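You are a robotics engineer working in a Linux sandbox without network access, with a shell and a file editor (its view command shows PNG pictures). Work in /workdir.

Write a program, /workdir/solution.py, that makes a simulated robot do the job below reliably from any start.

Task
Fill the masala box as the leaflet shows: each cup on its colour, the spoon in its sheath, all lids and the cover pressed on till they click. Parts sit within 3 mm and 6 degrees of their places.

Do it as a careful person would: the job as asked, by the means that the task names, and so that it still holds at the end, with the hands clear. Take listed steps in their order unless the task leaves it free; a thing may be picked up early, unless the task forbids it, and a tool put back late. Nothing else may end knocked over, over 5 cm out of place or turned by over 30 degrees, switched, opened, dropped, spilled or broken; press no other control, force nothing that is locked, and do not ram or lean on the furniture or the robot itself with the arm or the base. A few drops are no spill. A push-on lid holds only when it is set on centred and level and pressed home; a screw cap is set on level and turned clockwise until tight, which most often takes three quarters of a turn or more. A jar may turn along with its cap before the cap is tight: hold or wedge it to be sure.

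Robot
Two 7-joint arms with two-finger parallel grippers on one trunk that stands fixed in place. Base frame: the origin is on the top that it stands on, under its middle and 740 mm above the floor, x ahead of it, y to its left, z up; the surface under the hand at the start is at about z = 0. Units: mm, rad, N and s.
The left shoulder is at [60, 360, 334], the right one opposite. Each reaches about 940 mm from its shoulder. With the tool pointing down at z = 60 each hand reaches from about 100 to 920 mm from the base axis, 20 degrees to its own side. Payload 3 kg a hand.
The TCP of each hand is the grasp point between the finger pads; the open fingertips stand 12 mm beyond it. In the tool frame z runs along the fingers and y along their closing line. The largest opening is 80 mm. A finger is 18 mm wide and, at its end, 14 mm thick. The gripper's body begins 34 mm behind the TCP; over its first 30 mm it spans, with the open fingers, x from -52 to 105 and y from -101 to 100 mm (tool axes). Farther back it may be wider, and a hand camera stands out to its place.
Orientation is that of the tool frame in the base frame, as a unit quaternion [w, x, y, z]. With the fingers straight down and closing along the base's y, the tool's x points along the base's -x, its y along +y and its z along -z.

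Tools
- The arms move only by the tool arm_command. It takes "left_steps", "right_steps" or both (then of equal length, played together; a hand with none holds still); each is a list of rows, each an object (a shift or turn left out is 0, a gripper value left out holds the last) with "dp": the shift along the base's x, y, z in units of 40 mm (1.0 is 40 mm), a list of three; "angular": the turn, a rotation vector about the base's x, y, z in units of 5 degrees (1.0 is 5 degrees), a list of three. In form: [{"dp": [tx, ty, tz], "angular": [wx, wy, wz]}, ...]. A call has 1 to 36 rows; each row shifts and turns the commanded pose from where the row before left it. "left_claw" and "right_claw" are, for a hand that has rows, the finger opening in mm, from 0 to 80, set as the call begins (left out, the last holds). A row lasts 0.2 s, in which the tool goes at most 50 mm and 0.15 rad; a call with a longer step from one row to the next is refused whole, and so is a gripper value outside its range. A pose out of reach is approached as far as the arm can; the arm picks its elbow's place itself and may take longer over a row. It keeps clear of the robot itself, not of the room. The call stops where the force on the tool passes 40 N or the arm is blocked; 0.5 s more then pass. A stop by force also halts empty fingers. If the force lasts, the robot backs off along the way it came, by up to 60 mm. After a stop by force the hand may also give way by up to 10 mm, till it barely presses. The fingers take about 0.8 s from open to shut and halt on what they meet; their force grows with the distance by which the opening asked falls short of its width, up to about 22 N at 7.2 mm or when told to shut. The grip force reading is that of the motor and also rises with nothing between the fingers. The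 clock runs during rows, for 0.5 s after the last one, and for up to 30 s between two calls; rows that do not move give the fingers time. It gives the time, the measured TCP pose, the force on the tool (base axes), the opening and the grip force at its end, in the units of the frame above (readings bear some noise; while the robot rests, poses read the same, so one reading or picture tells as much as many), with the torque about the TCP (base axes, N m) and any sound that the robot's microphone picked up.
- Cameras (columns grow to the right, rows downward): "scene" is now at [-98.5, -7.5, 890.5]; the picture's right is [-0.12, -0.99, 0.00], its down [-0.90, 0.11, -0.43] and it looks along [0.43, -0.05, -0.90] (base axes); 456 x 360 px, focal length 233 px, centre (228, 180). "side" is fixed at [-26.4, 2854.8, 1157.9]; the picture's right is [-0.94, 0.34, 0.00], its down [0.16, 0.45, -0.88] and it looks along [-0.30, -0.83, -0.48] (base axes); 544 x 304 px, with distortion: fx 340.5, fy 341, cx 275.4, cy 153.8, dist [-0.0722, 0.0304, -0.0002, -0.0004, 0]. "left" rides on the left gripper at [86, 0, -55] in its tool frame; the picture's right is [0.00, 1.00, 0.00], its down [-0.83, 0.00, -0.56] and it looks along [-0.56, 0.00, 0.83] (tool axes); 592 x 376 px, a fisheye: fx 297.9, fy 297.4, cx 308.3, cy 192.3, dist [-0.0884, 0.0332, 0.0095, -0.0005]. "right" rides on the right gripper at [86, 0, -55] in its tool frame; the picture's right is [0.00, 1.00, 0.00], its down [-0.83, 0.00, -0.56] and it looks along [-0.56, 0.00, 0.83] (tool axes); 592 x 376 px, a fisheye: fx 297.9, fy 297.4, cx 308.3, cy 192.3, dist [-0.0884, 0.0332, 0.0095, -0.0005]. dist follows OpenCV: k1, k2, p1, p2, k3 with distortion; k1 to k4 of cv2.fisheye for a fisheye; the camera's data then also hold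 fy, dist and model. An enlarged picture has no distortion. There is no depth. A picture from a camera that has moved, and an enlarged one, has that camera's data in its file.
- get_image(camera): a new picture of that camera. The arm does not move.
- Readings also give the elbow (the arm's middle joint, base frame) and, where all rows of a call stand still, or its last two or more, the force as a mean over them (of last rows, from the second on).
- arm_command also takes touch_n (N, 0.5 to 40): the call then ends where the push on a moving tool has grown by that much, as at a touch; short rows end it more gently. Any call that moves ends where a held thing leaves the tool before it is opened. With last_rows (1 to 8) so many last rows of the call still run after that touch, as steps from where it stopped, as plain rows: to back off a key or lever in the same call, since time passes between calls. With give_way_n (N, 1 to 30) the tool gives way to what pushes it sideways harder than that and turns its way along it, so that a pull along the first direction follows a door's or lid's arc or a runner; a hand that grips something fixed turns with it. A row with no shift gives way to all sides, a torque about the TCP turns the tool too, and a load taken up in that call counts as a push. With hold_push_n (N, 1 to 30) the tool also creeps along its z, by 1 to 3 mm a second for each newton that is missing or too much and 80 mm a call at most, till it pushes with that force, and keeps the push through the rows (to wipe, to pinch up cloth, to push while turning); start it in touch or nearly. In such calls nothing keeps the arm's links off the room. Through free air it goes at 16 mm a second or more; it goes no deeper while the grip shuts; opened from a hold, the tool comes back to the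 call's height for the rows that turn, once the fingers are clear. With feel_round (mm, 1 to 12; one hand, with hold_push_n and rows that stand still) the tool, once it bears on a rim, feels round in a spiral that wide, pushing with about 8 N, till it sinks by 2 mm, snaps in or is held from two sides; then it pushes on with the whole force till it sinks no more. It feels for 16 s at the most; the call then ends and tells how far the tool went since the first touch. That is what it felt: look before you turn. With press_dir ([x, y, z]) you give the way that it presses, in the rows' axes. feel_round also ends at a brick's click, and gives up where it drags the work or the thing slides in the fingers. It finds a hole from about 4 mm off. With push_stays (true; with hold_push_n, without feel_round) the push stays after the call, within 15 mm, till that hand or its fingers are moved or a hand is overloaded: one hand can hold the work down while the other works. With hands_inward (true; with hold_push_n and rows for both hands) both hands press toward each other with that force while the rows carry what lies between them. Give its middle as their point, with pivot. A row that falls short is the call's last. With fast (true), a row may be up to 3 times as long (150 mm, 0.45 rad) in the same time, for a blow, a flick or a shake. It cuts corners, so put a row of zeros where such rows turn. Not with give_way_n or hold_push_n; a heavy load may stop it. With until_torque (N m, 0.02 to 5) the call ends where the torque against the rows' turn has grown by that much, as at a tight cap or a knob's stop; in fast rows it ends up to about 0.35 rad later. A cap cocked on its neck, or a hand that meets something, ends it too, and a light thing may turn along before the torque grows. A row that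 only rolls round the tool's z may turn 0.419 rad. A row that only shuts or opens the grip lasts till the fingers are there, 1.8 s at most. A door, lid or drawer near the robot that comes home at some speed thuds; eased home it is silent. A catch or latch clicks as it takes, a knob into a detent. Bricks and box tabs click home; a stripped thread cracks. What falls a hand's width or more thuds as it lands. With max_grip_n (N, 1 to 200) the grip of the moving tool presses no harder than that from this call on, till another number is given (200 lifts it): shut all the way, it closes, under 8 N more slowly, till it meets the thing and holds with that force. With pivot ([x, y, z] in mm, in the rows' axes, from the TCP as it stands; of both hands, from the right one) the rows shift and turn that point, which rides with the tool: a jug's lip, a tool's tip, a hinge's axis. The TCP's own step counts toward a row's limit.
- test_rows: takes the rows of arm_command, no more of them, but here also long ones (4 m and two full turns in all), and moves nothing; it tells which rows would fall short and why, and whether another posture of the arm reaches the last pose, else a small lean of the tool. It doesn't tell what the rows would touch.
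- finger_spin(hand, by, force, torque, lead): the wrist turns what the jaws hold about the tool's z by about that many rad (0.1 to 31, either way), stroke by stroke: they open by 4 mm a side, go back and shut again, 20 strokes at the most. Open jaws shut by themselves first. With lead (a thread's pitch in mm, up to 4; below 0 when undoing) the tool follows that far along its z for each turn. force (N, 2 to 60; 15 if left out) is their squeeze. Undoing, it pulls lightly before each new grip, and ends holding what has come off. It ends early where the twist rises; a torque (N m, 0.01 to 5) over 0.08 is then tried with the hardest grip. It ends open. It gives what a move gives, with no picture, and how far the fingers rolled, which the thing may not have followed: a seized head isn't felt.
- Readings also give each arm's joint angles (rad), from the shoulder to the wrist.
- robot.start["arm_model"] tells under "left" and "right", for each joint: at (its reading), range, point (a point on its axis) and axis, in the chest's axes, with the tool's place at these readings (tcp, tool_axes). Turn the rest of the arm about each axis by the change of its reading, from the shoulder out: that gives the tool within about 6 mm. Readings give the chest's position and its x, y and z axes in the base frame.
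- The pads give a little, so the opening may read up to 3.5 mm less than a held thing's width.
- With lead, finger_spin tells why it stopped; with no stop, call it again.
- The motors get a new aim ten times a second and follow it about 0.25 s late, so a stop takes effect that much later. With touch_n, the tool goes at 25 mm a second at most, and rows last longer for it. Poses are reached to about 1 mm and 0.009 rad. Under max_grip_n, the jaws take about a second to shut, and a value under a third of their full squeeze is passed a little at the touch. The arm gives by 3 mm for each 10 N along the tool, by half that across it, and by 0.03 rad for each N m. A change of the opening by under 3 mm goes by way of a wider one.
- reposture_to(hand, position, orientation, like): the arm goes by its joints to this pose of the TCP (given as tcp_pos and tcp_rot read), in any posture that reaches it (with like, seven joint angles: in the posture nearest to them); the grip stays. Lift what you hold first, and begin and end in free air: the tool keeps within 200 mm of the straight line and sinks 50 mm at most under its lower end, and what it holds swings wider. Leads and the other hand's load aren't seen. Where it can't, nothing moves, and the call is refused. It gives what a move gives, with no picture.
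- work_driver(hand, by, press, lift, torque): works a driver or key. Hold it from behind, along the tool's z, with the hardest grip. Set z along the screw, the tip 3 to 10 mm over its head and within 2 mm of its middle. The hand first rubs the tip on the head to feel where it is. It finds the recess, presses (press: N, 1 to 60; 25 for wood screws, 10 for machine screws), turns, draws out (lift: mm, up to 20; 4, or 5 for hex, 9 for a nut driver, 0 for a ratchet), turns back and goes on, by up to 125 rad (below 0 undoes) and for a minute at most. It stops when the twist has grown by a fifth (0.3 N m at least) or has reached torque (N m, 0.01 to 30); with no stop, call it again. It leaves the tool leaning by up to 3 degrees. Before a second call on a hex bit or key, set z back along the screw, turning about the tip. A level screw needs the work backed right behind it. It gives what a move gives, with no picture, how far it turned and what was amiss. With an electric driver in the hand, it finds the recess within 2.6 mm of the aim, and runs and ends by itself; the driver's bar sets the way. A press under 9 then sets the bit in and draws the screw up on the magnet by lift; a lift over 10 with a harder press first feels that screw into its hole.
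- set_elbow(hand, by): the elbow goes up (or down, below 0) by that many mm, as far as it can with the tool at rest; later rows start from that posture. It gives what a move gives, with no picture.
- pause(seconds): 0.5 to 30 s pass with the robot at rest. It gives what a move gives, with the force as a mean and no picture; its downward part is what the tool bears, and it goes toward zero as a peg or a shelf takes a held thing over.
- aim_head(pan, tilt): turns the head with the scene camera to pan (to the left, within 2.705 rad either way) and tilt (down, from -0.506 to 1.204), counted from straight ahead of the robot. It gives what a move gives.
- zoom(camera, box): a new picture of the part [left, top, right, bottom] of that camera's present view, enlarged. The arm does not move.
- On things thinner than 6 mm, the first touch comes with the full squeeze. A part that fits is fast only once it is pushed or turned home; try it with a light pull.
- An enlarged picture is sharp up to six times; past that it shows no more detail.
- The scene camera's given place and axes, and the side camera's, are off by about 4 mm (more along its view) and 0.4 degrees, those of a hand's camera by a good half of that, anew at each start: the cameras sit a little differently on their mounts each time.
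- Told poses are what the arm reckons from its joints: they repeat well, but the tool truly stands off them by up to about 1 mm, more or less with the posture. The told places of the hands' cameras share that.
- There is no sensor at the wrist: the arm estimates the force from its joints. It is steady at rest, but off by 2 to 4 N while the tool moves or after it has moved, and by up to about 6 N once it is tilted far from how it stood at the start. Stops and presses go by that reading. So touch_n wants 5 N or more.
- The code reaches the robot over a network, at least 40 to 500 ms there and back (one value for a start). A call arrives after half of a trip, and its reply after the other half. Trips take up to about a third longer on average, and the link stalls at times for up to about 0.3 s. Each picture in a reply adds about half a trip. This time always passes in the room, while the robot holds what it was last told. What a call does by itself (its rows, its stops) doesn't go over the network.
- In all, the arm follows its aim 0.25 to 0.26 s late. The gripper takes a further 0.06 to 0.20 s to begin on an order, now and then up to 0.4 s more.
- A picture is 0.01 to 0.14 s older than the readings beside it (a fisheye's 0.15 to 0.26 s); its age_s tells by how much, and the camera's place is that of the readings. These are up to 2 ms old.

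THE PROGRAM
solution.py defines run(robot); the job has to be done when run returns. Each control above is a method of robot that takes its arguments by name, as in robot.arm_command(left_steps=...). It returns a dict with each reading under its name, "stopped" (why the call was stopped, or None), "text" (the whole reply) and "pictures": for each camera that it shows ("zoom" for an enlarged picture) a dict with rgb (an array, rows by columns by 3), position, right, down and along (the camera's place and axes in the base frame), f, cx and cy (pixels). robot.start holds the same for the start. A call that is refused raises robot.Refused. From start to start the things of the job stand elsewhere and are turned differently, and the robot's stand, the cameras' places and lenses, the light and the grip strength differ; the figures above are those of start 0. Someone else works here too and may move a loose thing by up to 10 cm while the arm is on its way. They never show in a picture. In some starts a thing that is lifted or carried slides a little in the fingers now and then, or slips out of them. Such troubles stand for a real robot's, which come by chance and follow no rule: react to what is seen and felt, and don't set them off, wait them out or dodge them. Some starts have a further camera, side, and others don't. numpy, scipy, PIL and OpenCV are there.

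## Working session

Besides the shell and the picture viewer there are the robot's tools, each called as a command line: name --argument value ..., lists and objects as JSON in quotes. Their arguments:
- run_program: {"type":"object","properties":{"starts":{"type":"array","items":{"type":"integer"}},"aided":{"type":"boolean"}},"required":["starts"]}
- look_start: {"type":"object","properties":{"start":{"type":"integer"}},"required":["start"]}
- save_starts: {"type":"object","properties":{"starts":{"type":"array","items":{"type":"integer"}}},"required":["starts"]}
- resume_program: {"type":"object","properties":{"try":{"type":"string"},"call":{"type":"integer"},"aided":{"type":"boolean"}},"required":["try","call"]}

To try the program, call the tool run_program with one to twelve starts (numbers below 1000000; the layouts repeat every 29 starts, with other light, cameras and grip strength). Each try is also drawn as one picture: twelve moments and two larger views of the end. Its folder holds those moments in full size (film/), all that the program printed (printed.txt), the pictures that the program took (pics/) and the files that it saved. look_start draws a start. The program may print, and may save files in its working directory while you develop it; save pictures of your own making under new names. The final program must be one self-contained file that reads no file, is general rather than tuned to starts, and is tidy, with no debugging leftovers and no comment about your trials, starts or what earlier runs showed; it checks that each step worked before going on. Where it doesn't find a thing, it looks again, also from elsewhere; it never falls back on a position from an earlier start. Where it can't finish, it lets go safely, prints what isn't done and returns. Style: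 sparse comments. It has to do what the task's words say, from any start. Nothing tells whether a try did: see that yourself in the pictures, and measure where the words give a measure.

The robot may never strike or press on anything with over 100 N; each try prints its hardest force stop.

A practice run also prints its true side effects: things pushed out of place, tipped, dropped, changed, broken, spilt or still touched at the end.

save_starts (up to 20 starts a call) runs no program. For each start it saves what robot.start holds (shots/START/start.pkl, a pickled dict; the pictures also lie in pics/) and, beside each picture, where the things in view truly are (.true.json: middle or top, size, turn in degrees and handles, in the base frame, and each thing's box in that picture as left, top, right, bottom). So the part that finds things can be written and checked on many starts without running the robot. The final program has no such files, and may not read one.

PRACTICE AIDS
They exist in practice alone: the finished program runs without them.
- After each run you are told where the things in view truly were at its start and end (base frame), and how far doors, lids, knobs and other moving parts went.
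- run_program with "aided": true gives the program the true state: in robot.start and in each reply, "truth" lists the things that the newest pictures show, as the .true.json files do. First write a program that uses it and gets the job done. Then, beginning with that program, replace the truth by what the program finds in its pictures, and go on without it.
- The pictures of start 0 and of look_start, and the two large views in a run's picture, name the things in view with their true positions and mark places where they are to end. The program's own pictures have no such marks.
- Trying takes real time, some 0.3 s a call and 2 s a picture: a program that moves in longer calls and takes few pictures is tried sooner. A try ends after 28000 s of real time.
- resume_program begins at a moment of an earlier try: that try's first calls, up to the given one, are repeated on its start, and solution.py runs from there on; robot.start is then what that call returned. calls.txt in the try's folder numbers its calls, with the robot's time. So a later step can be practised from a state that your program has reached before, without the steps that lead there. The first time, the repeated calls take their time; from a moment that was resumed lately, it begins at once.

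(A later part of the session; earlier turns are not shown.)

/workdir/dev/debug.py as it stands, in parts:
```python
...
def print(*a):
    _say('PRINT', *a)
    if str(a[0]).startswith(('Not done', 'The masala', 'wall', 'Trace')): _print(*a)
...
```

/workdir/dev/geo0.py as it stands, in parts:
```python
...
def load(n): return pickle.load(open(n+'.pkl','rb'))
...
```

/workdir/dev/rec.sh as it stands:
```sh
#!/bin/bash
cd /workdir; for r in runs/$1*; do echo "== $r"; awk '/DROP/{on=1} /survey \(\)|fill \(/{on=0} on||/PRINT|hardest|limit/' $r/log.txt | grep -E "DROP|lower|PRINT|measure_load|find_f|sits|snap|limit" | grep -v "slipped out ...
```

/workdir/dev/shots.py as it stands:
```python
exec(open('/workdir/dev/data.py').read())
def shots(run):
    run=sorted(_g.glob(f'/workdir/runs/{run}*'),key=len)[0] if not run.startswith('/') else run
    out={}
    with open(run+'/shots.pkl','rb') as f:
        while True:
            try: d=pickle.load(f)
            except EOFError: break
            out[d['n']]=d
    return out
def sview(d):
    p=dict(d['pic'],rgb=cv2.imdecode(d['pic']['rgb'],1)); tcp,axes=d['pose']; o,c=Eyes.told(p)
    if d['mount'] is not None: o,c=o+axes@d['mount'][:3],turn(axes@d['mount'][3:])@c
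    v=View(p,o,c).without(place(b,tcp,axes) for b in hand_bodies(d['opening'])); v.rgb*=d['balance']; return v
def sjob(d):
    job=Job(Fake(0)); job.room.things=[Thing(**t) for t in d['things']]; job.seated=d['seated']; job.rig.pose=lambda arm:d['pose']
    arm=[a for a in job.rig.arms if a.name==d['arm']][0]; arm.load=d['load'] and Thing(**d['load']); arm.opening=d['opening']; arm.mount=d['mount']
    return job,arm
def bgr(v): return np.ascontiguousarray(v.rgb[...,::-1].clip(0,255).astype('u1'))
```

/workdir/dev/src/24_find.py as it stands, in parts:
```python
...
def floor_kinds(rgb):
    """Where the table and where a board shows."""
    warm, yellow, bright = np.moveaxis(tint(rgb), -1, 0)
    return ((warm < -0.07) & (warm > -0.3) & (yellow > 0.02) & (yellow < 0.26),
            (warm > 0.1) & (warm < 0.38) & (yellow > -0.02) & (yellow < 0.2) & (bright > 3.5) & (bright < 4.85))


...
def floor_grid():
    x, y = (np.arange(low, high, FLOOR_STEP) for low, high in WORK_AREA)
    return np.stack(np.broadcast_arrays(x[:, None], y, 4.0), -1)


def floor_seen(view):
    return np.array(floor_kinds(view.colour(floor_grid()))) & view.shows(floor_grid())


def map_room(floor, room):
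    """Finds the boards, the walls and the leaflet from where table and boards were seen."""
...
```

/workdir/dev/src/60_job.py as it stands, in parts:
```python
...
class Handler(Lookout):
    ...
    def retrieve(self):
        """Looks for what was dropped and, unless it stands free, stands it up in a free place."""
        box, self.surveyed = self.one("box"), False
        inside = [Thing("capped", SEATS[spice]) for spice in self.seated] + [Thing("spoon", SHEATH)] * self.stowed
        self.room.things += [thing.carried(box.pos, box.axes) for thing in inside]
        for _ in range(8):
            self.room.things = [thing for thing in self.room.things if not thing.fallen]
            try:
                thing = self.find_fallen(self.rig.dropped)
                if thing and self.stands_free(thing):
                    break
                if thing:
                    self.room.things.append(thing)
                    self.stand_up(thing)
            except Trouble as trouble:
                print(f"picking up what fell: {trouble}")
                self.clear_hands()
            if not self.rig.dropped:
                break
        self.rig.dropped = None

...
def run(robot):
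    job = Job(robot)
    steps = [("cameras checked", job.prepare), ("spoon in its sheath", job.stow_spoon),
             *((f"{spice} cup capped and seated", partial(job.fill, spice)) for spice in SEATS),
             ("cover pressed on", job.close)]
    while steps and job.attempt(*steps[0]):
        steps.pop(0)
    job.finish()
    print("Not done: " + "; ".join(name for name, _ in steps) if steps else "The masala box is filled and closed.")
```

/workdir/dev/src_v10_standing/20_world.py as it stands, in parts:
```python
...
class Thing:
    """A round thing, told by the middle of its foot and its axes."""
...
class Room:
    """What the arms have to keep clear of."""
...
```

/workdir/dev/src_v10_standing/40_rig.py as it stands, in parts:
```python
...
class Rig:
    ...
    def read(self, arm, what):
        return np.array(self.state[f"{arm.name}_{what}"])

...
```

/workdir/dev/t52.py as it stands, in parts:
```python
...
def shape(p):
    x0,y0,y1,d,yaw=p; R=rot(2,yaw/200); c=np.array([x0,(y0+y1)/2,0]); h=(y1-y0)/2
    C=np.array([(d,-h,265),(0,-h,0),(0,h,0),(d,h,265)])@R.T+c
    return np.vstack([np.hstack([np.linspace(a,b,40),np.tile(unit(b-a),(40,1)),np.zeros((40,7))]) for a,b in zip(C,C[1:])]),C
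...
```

```bash
cd /workdir; grep -H DROP runs/037*/log.txt | sed -e 's/runs.037_start//' -e 's/.log.txt:/ /' -e 's/  */ /g' -e 's/ path//' | awk '{print $5, $NF}' | sort | awk '{a[$1]=a[$1]" "$2} END{for(k in a) print k, a[k]}'; for s in 605 607 609 611; do echo "=== $s"; tac runs/037_start$s/log.txt | sed '/DROP/q' | tac | grep -E "DROP|lower|PRINT|measure_load|find_f|sits|limit|stand_up|put_down|pick" | sed -e 's/  */ /g' -e 's/ off .*//' -e 's/picking up what fell//' -e 's/measure_load -> None \[[^]]*\]/load/' -e 's/find_fallen ->/FF/' -e 's/cup capped and seated//' | cut -c1-150 | head -32; done
```

```text
lid  113.0 130.0 156.0 162.0 169.0 176.0 178.0 223.0 247.0 277.0 307.0 308.0 328.0 330.0 332.0 358.0 362.0 387.0 458.0 506.0 80.0 93.0
cover  102.0 189.0 196.0 302.0 303.0 309.0 315.0 79.0
capped  113.0 120.0 156.0 176.0 186.0 198.0 211.0 240.0 252.0 252.0 254.0 260.0 308.0 355.0 364.0 382.0 395.0 422.0 433.0 460.0 546.0 91.0
=== 605
[460 743] DROP capped path [534. 124.4 237.6] box 382.0
[463 748] PRINT chilli : the capped slipped out of the right hand
[474 752] FF <capped [500.3 142.4 48.8] t164.7 s0.47> err [-224.6 211.9 -5.1] tilt 149
[474 752] stand_up (<capped [500.3 142.4 48.8] t164.7 s0.47>)
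[474 752] pick (right, <capped [-7.2 0. -4.6] t37.0 s0.00>, <capped [500.3 142.4 48.8] t164.7 s0.47>)
[481 785] PRINT : the capped is not as it seemed
[493 795] FF <capped [499.3 141.3 47. ] t170.2 s0.49> err [-222.8 213.7 -7.3] tilt 149
[493 795] stand_up (<capped [499.3 141.3 47. ] t170.2 s0.49>)
[493 795] pick (left, <capped [-7.2 0. -4.6] t37.0 s0.00>, <capped [499.3 141.3 47. ] t170.2 s0.49>)
[499 818] PRINT : the capped is not as it seemed
[512 830] FF <capped [499.2 139.3 44.1] t161.2 s0.48> err [-223.5 214.6 -9.4] tilt 149
[512 830] stand_up (<capped [499.2 139.3 44.1] t161.2 s0.48>)
[512 830] pick (left, <capped [-7.2 0. -4.6] t37.0 s0.00>, <capped [499.2 139.3 44.1] t161.2 s0.48>)
[519 861] PRINT : the capped is not as it seemed
[530 866] FF <capped [499.3 141.6 44.6] t163.1 s0.51> err [-224.2 215.6 -9.1] tilt 149
[530 866] stand_up (<capped [499.3 141.6 44.6] t163.1 s0.51>)
[530 866] pick (left, <capped [-7.2 0. -4.6] t37.0 s0.00>, <capped [499.3 141.6 44.6] t163.1 s0.51>)
[535 894] PRINT : the capped is not as it seemed
[548 906] FF <capped [500.1 141.2 45. ] t163.4 s0.51> err [-223.5 215.1 -8.7] tilt 149
[548 906] stand_up (<capped [500.1 141.2 45. ] t163.4 s0.51>)
[548 906] pick (left, <capped [-7.2 0. -4.6] t37.0 s0.00>, <capped [500.1 141.2 45. ] t163.4 s0.51>)
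[554 944] PRINT : the capped is not as it seemed
[564 949] FF <capped [499.6 139.8 51.7] t166.9 s0.48> err [-222.9 213.2 -2.3] tilt 149
[564 949] stand_up (<capped [499.6 139.8 51.7] t166.9 s0.48>)
[564 949] pick (left, <capped [-7.2 0. -4.6] t37.0 s0.00>, <capped [499.6 139.8 51.7] t166.9 s0.48>)
[569 976] PRINT : the capped is not as it seemed
[574 980] FF <capped [503.8 140.4 60.1] t167.2 s0.61> err [-220.2 211.3 6. ] tilt 149
[574 980] stand_up (<capped [503.8 140.4 60.1] t167.2 s0.61>)
[574 980] pick (right, <capped [-7.2 0. -4.6] t37.0 s0.00>, <capped [503.8 140.4 60.1] t167.2 s0.61>)
[580 998] PRINT : the capped is not as it seemed
[593 1009] FF <capped [498.8 139.3 49.8] t162.2 s0.51> err [-223.8 214.3 -3.8] tilt 149
[593 1009] stand_up (<capped [498.8 139.3 49.8] t162.2 s0.51>)
=== 607
[1135 1844] DROP lid path [ 255.2 -152.4 131.8] box 80.0
[1138 1850] PRINT fenugreek : the lid slipped out of the left hand
[1149 1860] FF <lid [361.4 -50.5 37.7] t109.6 s0.65> err [-21.2 -24.5 9.7] tilt 123
[1149 1860] stand_up (<lid [361.4 -50.5 37.7] t109.6 s0.65>)
[1149 1860] pick (right, <lid [-4.1 0. 3.1] t65.0 s0.00>, <lid [361.4 -50.5 37.7] t109.6 s0.65>)
[1154 1884] PRINT : the lid is not as it seemed
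[1172 1888] FF <lid [ 237.5 -135.1 22.9] t87.2 s0.43> err [-31.9 20.7 6.5] tilt 150
[1172 1888] stand_up (<lid [ 237.5 -135.1 22.9] t87.2 s0.43>)
[1172 1888] PRINT : the cup is out of reach
[1180 1941] FF <lid [ 494. -248.4 16.6] t48.0 s0.53> err [122.9 -22.3 -21.3] tilt 0
[1180 1941] stand_up (<lid [ 494. -248.4 16.6] t48.0 s0.53>)
[1180 1941] pick (right, <lid [-20.7 0. 16.3] t110.0 s0.00>, <lid [ 494. -248.4 16.6] t48.0 s0.53>)
[1185 1964] PRINT : the lid is not as it seemed
[1204 1976] FF <lid [382.3 -46.2 30.2] t123.0 s0.48> err [-0.4 0.5 -0.4] tilt 123
[1204 1976] stand_up (<lid [382.3 -46.2 30.2] t123.0 s0.48>)
[1204 1976] pick (left, <lid [-4.1 0. 3.1] t65.0 s0.00>, <lid [382.3 -46.2 30.2] t123.0 s0.48>)
[1212 2028] lower -> 3.9 way [381.7 -43.3 31. ] lean 13 yaw -80
[1219 2037] lower -> 3.8 way [381.7 -43.5 31.1] lean 13 yaw -80
[1226 2045] lower -> 4.5 way [382.2 -43.8 30.5] lean 13 yaw -80
[1227 2047] PRINT : the lid was missed
[1245 2052] FF <lid [ 280.8 -163.3 6.8] t16.1 s0.45> err [-1.3 0.9 1.3] tilt 150
[1245 2052] stand_up (<lid [ 280.8 -163.3 6.8] t16.1 s0.45>)
[1245 2052] pick (right, <lid [11.1 5.2 28.3] t151.4 s0.00>, <lid [ 280.8 -163.3 6.8] t16.1 s0.45>)
[1251 2111] PRINT : the lid is not as it seemed
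[1271 2124] FF <lid [381.9 -46.5 30.8] t122.7 s0.46> err [-0.8 0.2 0.4] tilt 123
[1271 2124] stand_up (<lid [381.9 -46.5 30.8] t122.7 s0.46>)
[1271 2124] pick (right, <lid [-4.5 0. 4.8] t88.0 s0.00>, <lid [381.9 -46.5 30.8] t122.7 s0.46>)
[1282 2193] lower -> -0.0 way [379.4 -42.2 31.1] lean 36 yaw -74
[1284 2197] put_down (right)
[1284 2197] PRINT : there is no place to put the lid down
[1285 2200] put_down (right)
[1285 2200] PRINT fenugreek : there is no place to put the lid down
=== 609
[306 497] DROP capped path [474.1 6.5 158.5] box 91.0
[309 502] PRINT pepper : the capped slipped out of the left hand
[325 506] FF None err [23.4 86. 87.8] tilt 70
[343 559] FF <capped [575.3 126.2 34. ] t105.1 s0.42> err [107.8 212.5 -4.8] tilt 70
[343 559] stand_up (<capped [575.3 126.2 34. ] t105.1 s0.42>)
[343 559] pick (left, <capped [-51.6 0. 12.7] t95.0 s0.00>, <capped [575.3 126.2 34. ] t105.1 s0.42>)
[349 617] PRINT : the capped is not as it seemed
[366 624] FF <capped [570.9 -96.9 32.2] t78.1 s0.32> err [114.2 -30.8 2. ] tilt 70
[366 624] stand_up (<capped [570.9 -96.9 32.2] t78.1 s0.32>)
[366 624] PRINT : the capped is out of reach
[382 675] FF None err [23.4 86. 87.8] tilt 70
[399 726] FF <capped [335.3 108.9 51.7] t154.1 s0.31> err [-121.2 196.7 1. ] tilt 70
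[399 726] stand_up (<capped [335.3 108.9 51.7] t154.1 s0.31>)
[399 726] pick (right, <capped [-4.1 0. -6.3] t20.0 s0.00>, <capped [335.3 108.9 51.7] t154.1 s0.31>)
[406 788] PRINT : the capped is not as it seemed
[424 793] FF <capped [338.4 101.2 56.8] t145.7 s0.32> err [-119.4 191.1 7.5] tilt 70
[424 793] stand_up (<capped [338.4 101.2 56.8] t145.7 s0.32>)
[424 793] pick (right, <capped [-7.2 0. -4.6] t37.0 s0.00>, <capped [338.4 101.2 56.8] t145.7 s0.32>)
[429 839] PRINT : the capped is not as it seemed
[446 843] FF <capped [ 554.4 -144.4 61.9] t137.2 s0.35> err [102.3 -73.8 14.3] tilt 70
[446 843] stand_up (<capped [ 554.4 -144.4 61.9] t137.2 s0.35>)
[446 843] PRINT : the capped is out of reach
[462 888] FF <capped [ 555. -148. 62.6] t148.4 s0.36> err [110.7 -72.9 12.9] tilt 70
[462 888] stand_up (<capped [ 555. -148. 62.6] t148.4 s0.36>)
[462 888] PRINT : the capped is out of reach
[582 1136] PRINT pepper : the pepper cup is not to be seen
[699 1330] PRINT pepper : the pepper cup is not to be seen
[700 1334] PRINT Not done: pepper ; cardamom cup capped and seated; turmeric cup capped and seated; fenugreek cup capped and seated; coriander cup cap
[700 1334] PRINT wall 2873 cpu 554 calls 700 rss 294
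=== 611
[551 913] DROP capped path [ 465.1 -102. 213.9] box 198.0
[554 919] PRINT fenugreek : the capped slipped out of the right hand
[564 924] FF <capped [ 563.5 -110.3 59. ] t145.7 s0.42> err [ 62. 190.7 10.7] tilt 149
[564 924] stand_up (<capped [ 563.5 -110.3 59. ] t145.7 s0.42>)
[564 924] PRINT : the capped is out of reach
[573 943] FF <capped [ 488.6 -264.6 63.1] t151.6 s0.33> err [-0.6 27.8 13.9] tilt 149
[573 943] stand_up (<capped [ 488.6 -264.6 63.1] t151.6 s0.33>)
[573 943] PRINT : the capped is out of reach
[582 964] FF <capped [ 563.6 -110. 59.4] t146.0 s0.41> err [ 62.3 190.9 11. ] tilt 149
[582 964] stand_up (<capped [ 563.6 -110. 59.4] t146.0 s0.41>)
[582 964] PRINT : the capped is out of reach
[593 998] FF <capped [ 487.8 -309.2 51.1] t149.0 s0.54> err [-0.1 0.8 2.2] tilt 149
[593 998] stand_up (<capped [ 487.8 -309.2 51.1] t149.0 s0.54>)
[593 998] PRINT : the capped is out of reach
[599 1025] FF <capped [ 487.9 -308.5 51.9] t149.3 s0.59> err [-0.1 1.4 3. ] tilt 149
[599 1025] stand_up (<capped [ 487.9 -308.5 51.9] t149.3 s0.59>)
[599 1025] PRINT : the capped is out of reach
[609 1039] FF <capped [ 564.9 -110.2 58.5] t145.2 s0.41> err [ 63.4 190.3 10.3] tilt 149
[609 1039] stand_up (<capped [ 564.9 -110.2 58.5] t145.2 s0.41>)
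[609 1039] PRINT : the capped is out of reach
[619 1070] FF <capped [ 553.5 -196. 69.5] t144.0 s0.34> err [71.5 98.9 21.5] tilt 149
[619 1070] stand_up (<capped [ 553.5 -196. 69.5] t144.0 s0.34>)
[619 1070] PRINT : the capped is out of reach
[629 1099] FF None err [-23.5 195.9 143.8] tilt 149
[746 1313] PRINT fenugreek : the fenugreek cup is not to be seen
[866 1508] PRINT fenugreek : the fenugreek cup is not to be seen
[867 1513] PRINT Not done: fenugreek ; coriander cup capped and seated; cover pressed on
[867 1513] PRINT wall 2984 cpu 429 calls 867 rss 292
```

```bash
cd /workdir; grep -nE "DROP|PRINT|find_f|stand_up|limit|lower|put_down|stopped.*40|passed" runs/037_start607/log.txt | awk '/DROP/{n++} n>=2' | grep -vE "lower -> -?[0-2]\.|^$" | sed -e 's/  */ /g' -e 's/ off .*//' -e 's/picking up what fell//' -e 's/find_fallen ->/FF/' -e 's/cup capped and seated//' | grep -v "stand_up" | cut -c1-170 | head -50; grep -h "^\[.*! " runs/037_start607/log.txt | grep -v "TOUCH\|test_rows" | cut -c1-260
```

```text
232:[607 1020] DROP capped path [475.4 12.6 189.4] box 254.0
236:[610 1025] PRINT pepper : the capped slipped out of the right hand
240:[615 1030] FF <capped [475.1 -12.8 12.1] t31.0 s0.65> err [-1.3 0.2 -0. ] tilt 30
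249:[625 1047] lower -> 29.3 way [505.1 -12.9 61.2] lean 16 yaw 7
252:[633 1056] lower -> 29.6 way [505. -13.2 61.3] lean 20 yaw -33
255:[641 1063] lower -> 29.4 way [504.9 -13.1 61.3] lean 20 yaw -33
256:[642 1065] PRINT : the capped was missed
258:[646 1068] FF <capped [475.8 -13. 12.4] t31.0 s0.67> err [-0.7 0. 0.3] tilt 30
267:[657 1090] lower -> 34.9 way [504.4 -13.3 61.3] lean 20 yaw 145
270:[665 1098] lower -> 38.7 way [504.5 -13.2 61.2] lean 1 yaw 179
272:[673 1107] ! arm_command stopped in row 4 (right hand): the force on the tool passed its limit at 40 N (the readings are from after the stop); the commanded pose is n
273:[673 1107] PRINT : the right hand was stopped on its way in
275:[678 1112] FF <capped [475.3 -13.1 12.1] t31.1 s0.66> err [-1.2 -0.1 -0. ] tilt 30
282:[685 1132] lower -> 3.1 way [504.7 -12.7 62.1] lean 32 yaw -45
283:[688 1138] ! reposture_to stopped (right hand): the force on the tool passed its limit at 44 N (the readings are from after the stop); the commanded pose is now the m
284:[688 1138] PRINT : stopped (right hand): the force on the tool passed its limit at 44 N (the readings are from after the stop); the commanded pose is now the measured
286:[692 1142] FF <capped [475.7 -12.6 12. ] t30.0 s0.67> err [-1. 0.4 0. ] tilt 29
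295:[701 1160] put_down (right)
339:[881 1443] put_down (right)
340:[883 1445] DROP capped path [319.4 60.3 134.1] box 252.0
343:[886 1451] PRINT cardamom : the capped slipped out of the right hand
347:[892 1456] FF <capped [324.3 66.6 8.8] t3.2 s0.58> err [-1.7 0.4 -3.7] tilt 0 FREE
370:[1036 1695] lower -> 3.1 way [ 328.6 -127.9 59.7] lean 14 yaw -93
384:[1056 1730] put_down (right)
402:[1088 1772] put_down (right)
430:[1133 1842] put_down (left)
431:[1135 1844] DROP lid path [ 255.2 -152.4 131.8] box 80.0
434:[1138 1850] PRINT fenugreek : the lid slipped out of the left hand
438:[1149 1860] FF <lid [361.4 -50.5 37.7] t109.6 s0.65> err [-21.2 -24.5 9.7] tilt 123
448:[1154 1884] PRINT : the lid is not as it seemed
450:[1172 1888] FF <lid [ 237.5 -135.1 22.9] t87.2 s0.43> err [-31.9 20.7 6.5] tilt 150
457:[1172 1888] PRINT : the cup is out of reach
459:[1180 1941] FF <lid [ 494. -248.4 16.6] t48.0 s0.53> err [122.9 -22.3 -21.3] tilt 0
467:[1185 1964] PRINT : the lid is not as it seemed
469:[1204 1976] FF <lid [382.3 -46.2 30.2] t123.0 s0.48> err [-0.4 0.5 -0.4] tilt 123
480:[1212 2028] lower -> 3.9 way [381.7 -43.3 31. ] lean 13 yaw -80
483:[1219 2037] lower -> 3.8 way [381.7 -43.5 31.1] lean 13 yaw -80
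486:[1226 2045] lower -> 4.5 way [382.2 -43.8 30.5] lean 13 yaw -80
487:[1227 2047] PRINT : the lid was missed
489:[1245 2052] FF <lid [ 280.8 -163.3 6.8] t16.1 s0.45> err [-1.3 0.9 1.3] tilt 150
498:[1251 2111] PRINT : the lid is not as it seemed
500:[1271 2124] FF <lid [381.9 -46.5 30.8] t122.7 s0.46> err [-0.8 0.2 0.4] tilt 123
512:[1284 2197] put_down (right)
513:[1284 2197] PRINT : there is no place to put the lid down
515:[1285 2200] put_down (right)
516:[1285 2200] PRINT fenugreek : there is no place to put the lid down
518:[1285 2200] put_down (right)
519:[1285 2200] PRINT fenugreek : there is no place to put the lid down
521:[1285 2200] put_down (right)
522:[1285 2200] PRINT fenugreek : there is no place to put the lid down
[426 732]     ! reposture_to stopped (left hand): the force on the tool passed its limit at 40 N (the readings are from after the stop); the commanded pose is now the measured one []
[604 1013]     ! arm_command  ['heard: snap']
[608 1021]     ! arm_command  ['heard: thud']
[673 1107]         ! arm_command stopped in row 4 (right hand): the force on the tool passed its limit at 40 N (the readings are from after the stop); the commanded pose is now the measured one []
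[688 1138]         ! reposture_to stopped (right hand): the force on the tool passed its limit at 44 N (the readings are from after the stop); the commanded pose is now the measured one []
[1037 1696]     ! {'hold_push_n': 6, 'press_dir': [0, 0, -1]} ['stops so far: 3, the hardest at 44 N'] [[328.8, -128.8, 60.5]]
```

View /workdir/runs/037_start607/film.png

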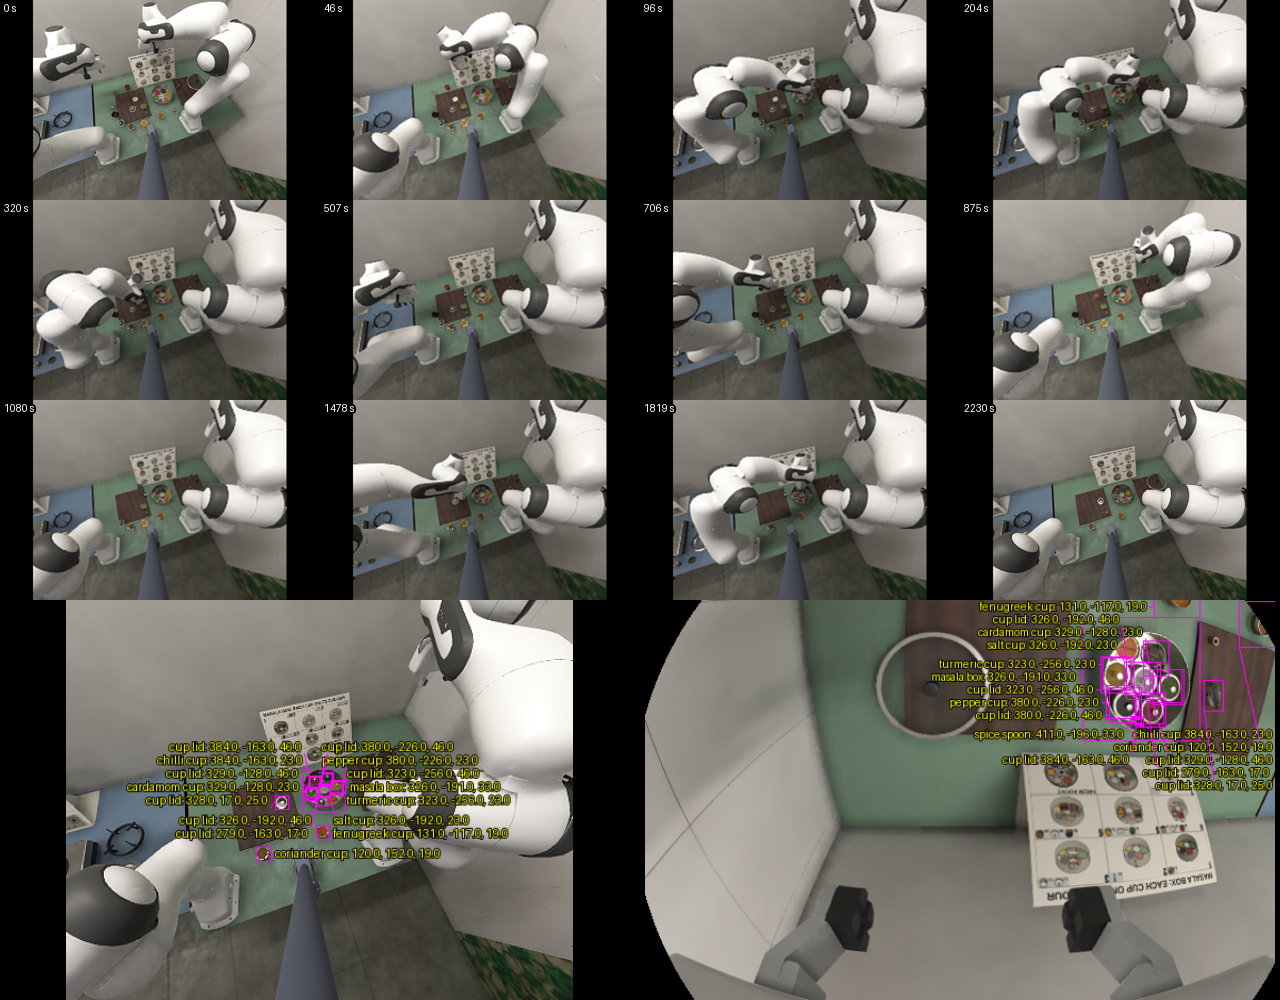

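```bash
cd /workdir; grep -nE "\] +-?[0-9.]+ -?[0-9.]+ \[|> -[0-9.]+ [0-9.]+ \[" runs/037_start607/log.txt | sed -e 's/:.*> /: /' ; grep -n -B14 -A6 "426 732" runs/037_start607/log.txt | sed -e 's/  */ /g' | cut -c1-190; python - <<'E'
import json,glob
for f in glob.glob('/workdir/shots/27/pics/*.true.json'):
    for t in json.load(open(f))['things']:
        if 'leaf' in t['name']: print(t)
E
for r in runs/03[467]*; do echo -n "${r#*start}: "; grep -E "> -[0-9.]+ [0-9.]+ \[" $r/log.txt | sed -e 's/.*> //' -e 's/\.0//g' -e 's/\.//g' -e 's/  */ /g' | uniq | head -7 | tr '\n' '|'; echo; done
```

```text
21: -840.0 695.0 [ 495. -415.   25.]
168: -840.0 695.0 [ 540. -265.   25.]
205: -840.0 695.0 [ 565. -215.   10.]
313: -840.0 695.0 [ 505. -275.   10.]
358: -840.0 695.0 [ 505. -240.   10.]
168- <holder [201. -6.5 12. ] t0.0 s0.64> -840.0 695.0 [ 540. -265. 25.]
169-[403 691] fill (chilli)
170-[407 699] inspect -> None left <cup chilli [522.3 112.8 0.3] t0.0 s0.77> err [ 0.3 -0.2 -0.2] tilt 0
171-[407 699] choose -> (left, <lid [-6.8 0. 25.5] t165.0 s0.00>, <lid [275.6 111. 11.6] t0.0 s0.72>) pitch 15
172-[407 699] pick (left, <lid [-6.8 0. 25.5] t165.0 s0.00>, <lid [275.6 111. 11.6] t0.0 s0.72>)
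173-[412 710] measure -> <lid [274.9 111. 11.5] t0.0 s0.64> err [-0.1 0. -0.5] tilt 0
174-[415 715] lower -> -0.1 way [274.9 111. 37.9] lean 15 yaw -50 off [ 0.5 0.2 -0.1] F [-0.3 0.8 1.1]
175-[416 716] grip -> 13.0 
176-[417 718] press_on (left, B<cup chilli [522.3 112.8 0.3] t0.0 s0.77>, 13)
177-[421 723] measure_load -> None [-7.1 0.4 24.8] ax [14.7 -0.3] s0.75 err [ 0.7 -0.2 0.6] tilt 0
178-[421 723] measure -> <cup chilli [521.9 112.6 0. ] t0.0 s0.72> err [-0.1 -0.4 -0.5] tilt 0
179-[424 728] ! arm_command stopped in row 11 (left hand): TOUCH; the comm ['heard: snap']
180-[424 728] lower -> 0.1 way [521.4 112.5 55.8] lean 15 yaw -20 off [-0. -0. 0.1] F [-0.4 0.2 0.5]
181-[425 730] set_in (left, B<box [ 325. -191.5 -2.7] t0.0 y-2.8 s0.78>)
182:[426 732] ! reposture_to stopped (left hand): the force on the tool passed its limit at 40 N (the readings are from after the stop); the commanded pose is now the measured one []
183:[426 732] PRINT chilli cup capped and seated: stopped (left hand): the force on the tool passed its limit at 40 N (the readings are from after the stop); the commanded pose is now the me
184:[426 732] clear_hands ()
185:[426 732] put_down (left)
186-[430 735] measure_load -> None [-13.8 0.7 54. ] ax [14. -0.4] s0.68 err [-0.4 -0.1 0.6] tilt 0
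187-[430 735] measure -> <spot [385. 45. 12.] t0.0 s0.00> 
188-[433 741] ! arm_command stopped in row 14 (left hand): TOUCH; the comm []
189-[433 741] lower -> 0.2 way [384.6 44.9 67.7] lean 14 yaw -50 off [ 0.2 -0.1 0.2] F [-1.8 3.1 1.1]
190-[434 742] grip -> 26.0 
191-[435 744] survey ()
{'name': 'masala leaflet', 'centre': [592.0, -195.0, 133.0], 'size': [420.0, 193.0, 265.0], 'yaw': -90.0, 'tilt': 0, 'foot_top_z': [0.0, 265.0], 'box': [58, 135, 88, 175]}
{'name': 'masala leaflet', 'centre': [592.0, -195.0, 133.0], 'size': [420.0, 193.0, 265.0], 'yaw': -90.0, 'tilt': 0, 'foot_top_z': [0.0, 265.0], 'box': [156, 77, 255, 152]}
{'name': 'masala leaflet', 'centre': [592.0, -195.0, 133.0], 'size': [420.0, 193.0, 265.0], 'yaw': -90.0, 'tilt': 0, 'foot_top_z': [0.0, 265.0], 'box': [141, 82, 587, 350]}
{'name': 'masala leaflet', 'centre': [592.0, -195.0, 133.0], 'size': [420.0, 193.0, 265.0], 'yaw': -90.0, 'tilt': 0, 'foot_top_z': [0.0, 265.0], 'box': [-10, 24, 145, 313]}
3001: -885 740 [ 545 -465 -20]|
3002: -890 745 [ 550 -450 -20]|
3003: -840 750 [ 545 -515 -75]|-840 740 [ 545 -515 -75]|
3004: -795 745 [ 545 -365 70]|
3005: -890 745 [ 545 -465 -30]|
3006: -790 740 [ 550 -350 95]|
3007: -695 750 [ 550 -270 165]|
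3008: -785 745 [ 545 -360 70]|
3009: -885 745 [ 545 -525 -65]|
3010: -695 745 [ 545 -265 175]|
3011: -890 745 [ 545 -475 -35]|
3012: -890 745 [ 545 -465 -30]|-890 740 [ 545 -470 -25]|
3003: -840 750 [ 545 -515 -75]|-840 740 [ 545 -515 -75]|
4001: -795 745 [ 545 -365 80]|
4002: -690 745 [ 550 -245 190]|-690 745 [ 545 -245 190]|
4003: -790 745 [ 545 -360 75]|
4004: -885 750 [ 540 -465 -25]|
4005: -795 745 [ 545 -360 75]|-790 745 [ 545 -365 75]|-790 740 [ 545 -365 75]|
4006: -790 745 [ 545 -330 110]|
4007: -795 745 [ 550 -365 70]|-790 740 [ 550 -365 70]|
4008: -885 745 [ 540 -470 -25]|
4009: -690 740 [ 550 -265 170]|
4010: -790 745 [ 555 -360 75]|
4011: -790 745 [ 555 -285 150]|-790 745 [ 555 -290 155]|
601: -795 745 [ 545 -365 75]|-790 740 [ 545 -365 75]|
602: -890 740 [ 545 -525 -65]|-885 740 [ 550 -525 -85]|
603: -695 750 [ 550 -260 175]|-690 745 [ 545 -265 175]|-690 745 [ 550 -260 180]|
604: -885 745 [ 545 -475 -35]|-890 740 [ 550 -475 -35]|-890 745 [ 550 -475 -35]|-890 745 [ 545 -475 -35]|-890 740 [ 550 -475 -35]|-890 740 [ 555 -470 -30]|-890 745 [ 555 -470 -30]|
605: -895 750 [ 550 -465 -25]|-890 745 [ 545 -465 -25]|-890 745 [ 550 -465 -30]|
606: -790 745 [ 545 -365 75]|-790 740 [ 545 -365 75]|-790 740 [ 550 -365 75]|
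607: -840 695 [ 495 -415 25]|-840 695 [ 540 -265 25]|-840 695 [ 565 -215 10]|-840 695 [ 505 -275 10]|-840 695 [ 505 -240 10]|
608: -795 745 [ 545 -365 75]|-790 745 [ 545 -365 75]|-790 745 [ 545 -365 70]|-790 745 [ 545 -365 75]|-790 745 [ 545 -365 70]|
609: -695 740 [ 545 -250 195]|-695 745 [ 545 -250 190]|-695 745 [ 545 -245 190]|
610: -790 740 [ 545 -365 70]|-790 740 [ 540 -365 75]|-790 745 [ 540 -365 75]|-790 740 [ 550 -365 75]|
611: -890 745 [ 545 -465 -25]|-890 740 [ 545 -465 -25]|-890 745 [ 545 -465 -25]|
612: -800 755 [ 545 -370 75]|-790 745 [ 545 -365 75]|
```

```bash
cd /workdir; grep -n "survey" runs/037_start607/log.txt | cut -c1-40 | tr '\n' ' '; cat > dev/t83.py <<'E'
exec(open('/workdir/dev/shots.py').read())
import re
run='/workdir/runs/037_start607'; log=open(run+'/log.txt').read()
spans=list(zip([int(m) for m in re.findall(r'\[ *(\d+) +\d+\] +survey \(',log)],[int(m) for m in re.findall(r'\[ *(\d+) +\d+\] +survey ->',log)]))
S=shots(run); ims=[]; pics=[]
for a,b in spans[:3]:
    W=[(n,sview(d)) for n,d in S.items() if a<n<=b and d['pic'].get('model')=='fisheye']; print(a,b,len(W))
    F=[floor_seen(v) for n,v in W]; f=np.any(F,0)
    im=np.zeros(f.shape[1:]+(3,),'u1'); im[f[0]]=(60,160,60); im[f[1]]=(40,60,150); im[f[0]&f[1]]=(0,200,200)
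    ims.append(cv2.resize(im[::-1,::-1],None,fx=2,fy=2,interpolation=0))
    g=floor_grid(); inside=(g[...,0]>505)&(g[...,0]<640)&(g[...,1]>-400)&(g[...,1]<10)
    bad=[(int((x[0]&inside).sum()),int((x[1]&inside).sum())) for x in F]; print(bad)
    k=np.argmax(np.sum(bad,1)); v=W[k][1]; im=bgr(v); t,bo=floor_kinds(v.rgb); im2=im.copy(); im2[t]=(0,255,0); im2[bo]=(0,0,255); pics.append((im,im2)); print(W[k][0],S[W[k][0]]['balance'],v.origin)
cv2.imwrite('dev/a.png',np.vstack([np.hstack([cv2.resize(m,(592,376)),p[0],p[1]]) for m,p in zip(ims,pics)])[::1,::1])
E
python dev/t83.py
```

```text
2:[  0   0] survey () 3:[ 61  78] survey -> None  153:[277 493] survey () 154:[403 691] survey -> None  191:[435 744] survey () 192:[560 942] survey -> None  301:[710 1172] survey () 302:[835 1369] survey -> None  348:[892 1456] survey () 349:[1018 1665] survey -> None  0 61 10
[(0, 3), (0, 0), (0, 0), (0, 3), (11, 66), (0, 1), (0, 23), (0, 0), (0, 0), (0, 34)]
37 [0.93 1.   1.07] [ 499.2 -150.   349.3]
277 403 30
[(0, 0), (0, 0), (0, 0), (0, 7), (7, 72), (0, 10), (0, 35), (0, 6), (0, 25), (8, 47), (0, 0), (0, 0), (0, 0), (2, 30), (4, 45), (0, 23), (0, 13), (0, 34), (0, 18), (20, 51), (0, 0), (0, 0), (0, 0), (0, 7), (10, 63), (0, 41), (0, 27), (0, 0), (0, 28), (3, 57)]
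308 [0.94 1.   1.07] [ 498.68 -148.13  348.24]
435 560 30
[(0, 0), (0, 0), (0, 0), (3, 8), (9, 68), (0, 15), (0, 26), (0, 17), (0, 36), (5, 51), (0, 0), (0, 0), (0, 0), (3, 29), (7, 32), (0, 22), (0, 18), (0, 35), (12, 22), (22, 42), (0, 0), (0, 0), (0, 0), (8, 7), (12, 54), (0, 41), (0, 38), (0, 0), (0, 35), (4, 48)]
465 [0.93 1.   1.08] [ 498.08 -148.93  348.43]
```

View /workdir/dev/a.png

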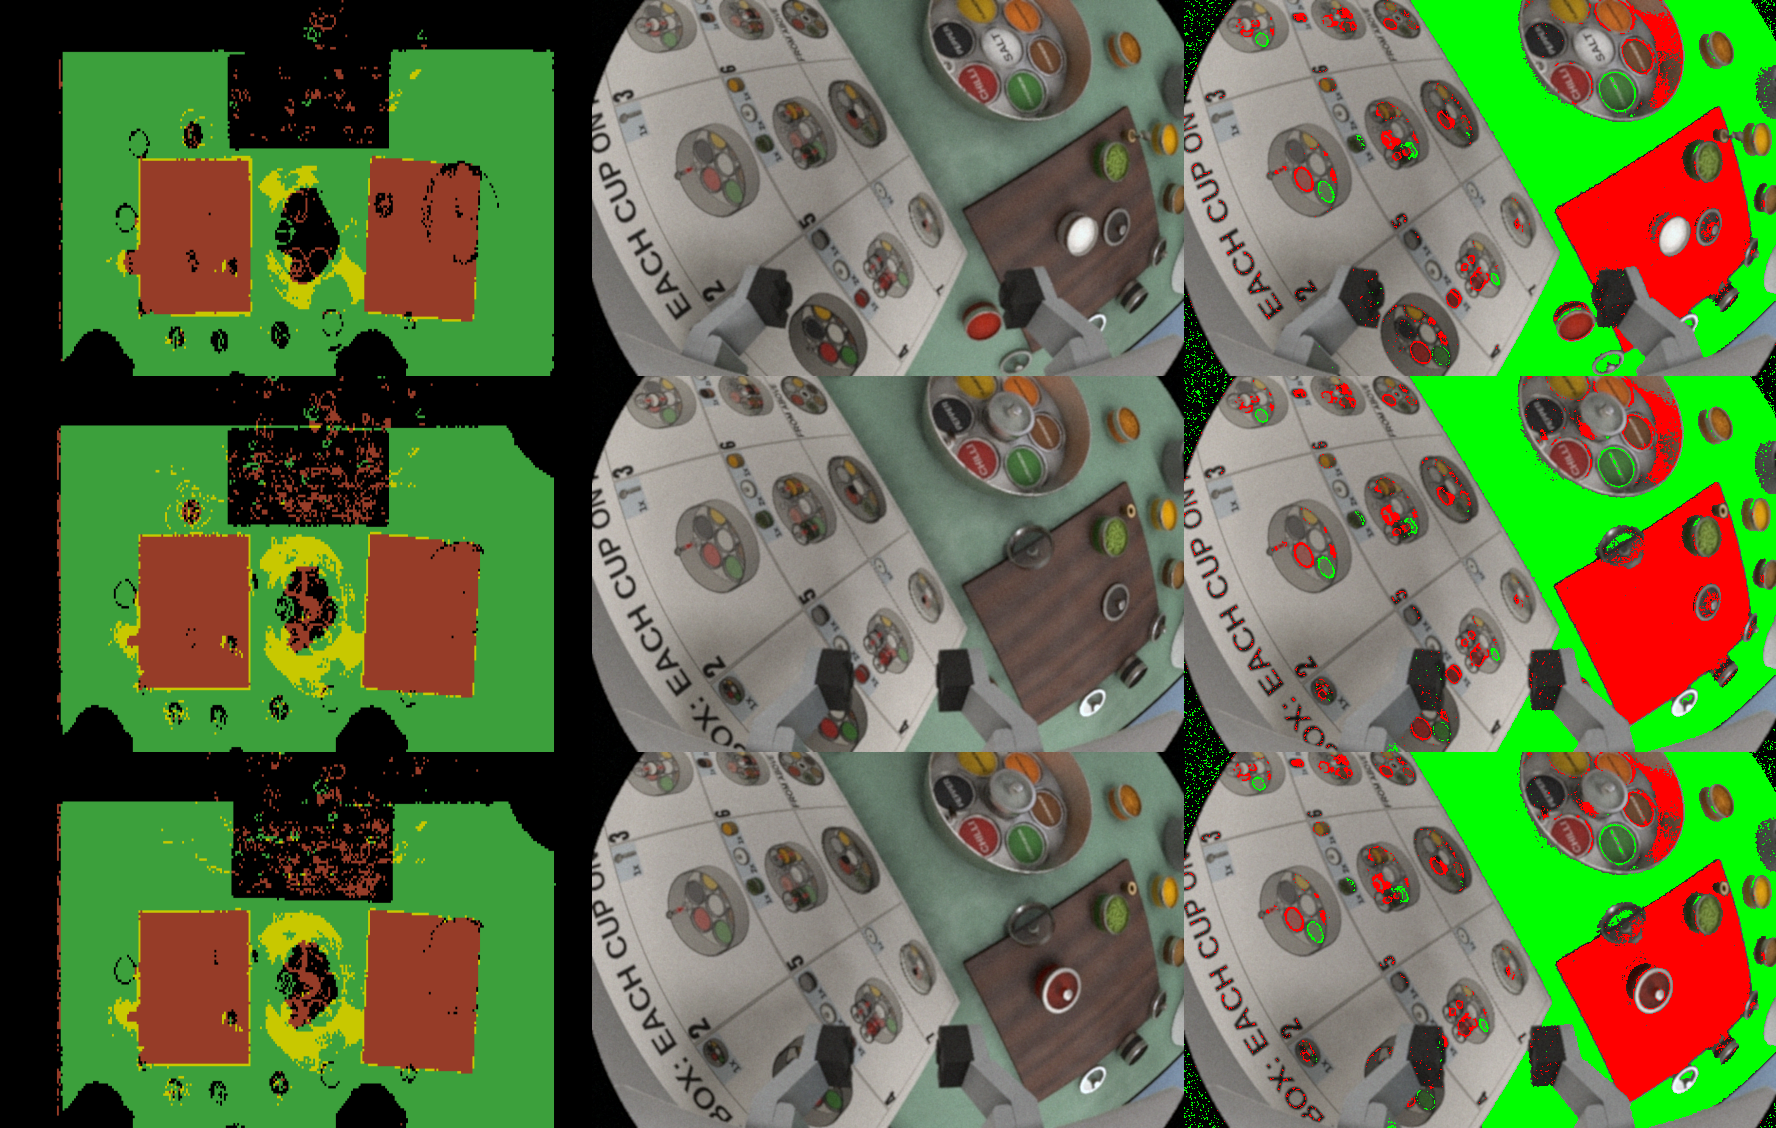

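```bash
cd /workdir; cat > dev/t84.py <<'E'
exec(open('/workdir/dev/shots.py').read())
import re
out=[]
for f in sorted(_g.glob('/workdir/runs/02[018]*/shots.pkl')+_g.glob('/workdir/runs/03[467]*/shots.pkl')):
    run=f[:-10]; log=open(run+'/log.txt').read()
    spans=list(zip([int(m) for m in re.findall(r'\[ *(\d+) +\d+\] +survey \(',log)],[int(m) for m in re.findall(r'\[ *(\d+) +\d+\] +survey ->',log)]))
    S=shots(run)
    for a,b in spans[:4]:
        W=[d for n,d in S.items() if a<n<=b and d['pic'].get('model')=='fisheye']
        after=[d for n,d in S.items() if n>b]
        if W and after: out.append(dict(run=run[14:],a=a,F=np.packbits([floor_seen(sview(d)) for d in W],-1),things=after[0]['things']))
pickle.dump(out,open('/workdir/dev/floors.pkl','wb')); print(len(out))
E
time python dev/t84.py
cat > dev/t85.py <<'E'
exec(open('/workdir/dev/shots.py').read())
D=pickle.load(open('/workdir/dev/floors.pkl','rb')); g=floor_grid()
def op(k): return lambda m: cv2.morphologyEx(m,cv2.MORPH_OPEN,np.ones((k,k)))>0
def med(k): return lambda m: cv2.medianBlur(m,k)>0
def both(m): return cv2.morphologyEx(cv2.medianBlur(m,3),cv2.MORPH_OPEN,np.ones((5,5)))>0
ref={}
for name,fn in (('none',lambda m:m>0),('open3',op(3)),('open5',op(5)),('med5',med(5)),('both',both)):
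    R=[];bad=[];gap=[]
    for d in D:
        F=np.unpackbits(d['F'],-1)[...,:g.shape[1]]
        floor=np.any([[fn(np.ascontiguousarray(m)) for m in f] for f in F],0)
        room=Room([Thing(**t) for t in d['things']]); map_room(floor,room)
        lay=int(d['run'].split('start')[1])%29
        if name=='none' and d['a']==0: ref.setdefault(lay,[]).append((*room.leaflet,room.back_wall,room.right_wall,room.floor[...,2]))
        R.append((lay,np.r_[room.leaflet,room.back_wall,room.right_wall],room.floor[...,2],floor.any(0)))
    med_={k:np.median([r[:5] for r in v],0) for k,v in ref.items()}
    E=np.array([r[1]-med_[r[0]] for r in R])
    for lay,p,_,fl in R:
        m=med_[lay]; bad.append((fl&(g[...,0]>m[0]+45)&(g[...,0]<m[3]-60)&(g[...,1]>m[1]+55)&(g[...,1]<m[2]-55)).sum())
    print(name,'min',E.min(0),'max',E.max(0),'bad cells',np.sort(bad)[-5:],'floor diff',np.sort([(np.abs(r[2]-ref[r[0]][0][5])>6).sum() for r in R])[[len(R)//2,-3,-1]])
    i=np.argsort(-np.abs(E).max(1))[:4]; print('   ',[(D[k]['run'],D[k]['a'],E[k].tolist()) for k in i])
E
time python dev/t85.py
```

```text
111
none min [ -5.   -5.  -20.  -10.   -7.5] max [ 70. 200.   5.  10.   5.] bad cells [273 274 341 342 342] floor diff [155 748 943]
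    [('037_start607', 435, [70.0, 200.0, -15.0, 0.0, 0.0]), ('037_start607', 277, [45.0, 150.0, 0.0, 0.0, 0.0]), ('037_start607', 710, [10.0, 140.0, -15.0, 0.0, 0.0]), ('037_start602', 162, [5.0, 0.0, -20.0, -5.0, 0.0])]
open3 min [ -5.  -15.  -20.  -10.   -7.5] max [10.  5.  5. 10.  5.] bad cells [15 16 16 17 25] floor diff [108 397 611]
    [('037_start602', 354, [5.0, 0.0, -20.0, -5.0, 0.0]), ('037_start602', 497, [5.0, 0.0, -20.0, -5.0, 0.0]), ('037_start602', 162, [5.0, 0.0, -20.0, -5.0, 0.0]), ('037_start607', 710, [10.0, -15.0, -15.0, 0.0, 0.0])]
open5 min [ -5.  -15.  -20.  -10.   -7.5] max [10.  5.  5.  5.  5.] bad cells [0 0 0 0 0] floor diff [ 94 450 492]
    [('037_start602', 354, [5.0, 0.0, -20.0, -5.0, 0.0]), ('037_start602', 497, [5.0, 0.0, -20.0, -5.0, 0.0]), ('037_start602', 162, [5.0, 0.0, -20.0, -5.0, 0.0]), ('037_start607', 710, [10.0, -15.0, -15.0, 0.0, 0.0])]
med5 min [ -5.  -15.  -20.  -10.   -7.5] max [10.  5.  5. 10.  5.] bad cells [18 18 18 19 20] floor diff [ 88 415 505]
    [('037_start602', 354, [5.0, 0.0, -20.0, -5.0, 0.0]), ('037_start602', 497, [5.0, 0.0, -20.0, -5.0, 0.0]), ('037_start602', 162, [5.0, 0.0, -20.0, -5.0, 0.0]), ('037_start607', 710, [10.0, -15.0, -15.0, 0.0, 0.0])]
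both min [ -5.  -15.  -20.  -10.   -7.5] max [10.  5.  5. 10.  5.] bad cells [0 0 0 0 0] floor diff [ 89 442 502]
    [('037_start602', 354, [5.0, 0.0, -20.0, -5.0, 0.0]), ('037_start602', 497, [5.0, 0.0, -20.0, -5.0, 0.0]), ('037_start602', 162, [5.0, 0.0, -20.0, -5.0, 0.0]), ('037_start607', 710, [10.0, -15.0, -15.0, 0.0, 0.0])]
real	0m55.481s
user	0m50.243s
sys	0m4.229s

real	0m23.925s
user	0m23.749s
sys	0m0.489s
```

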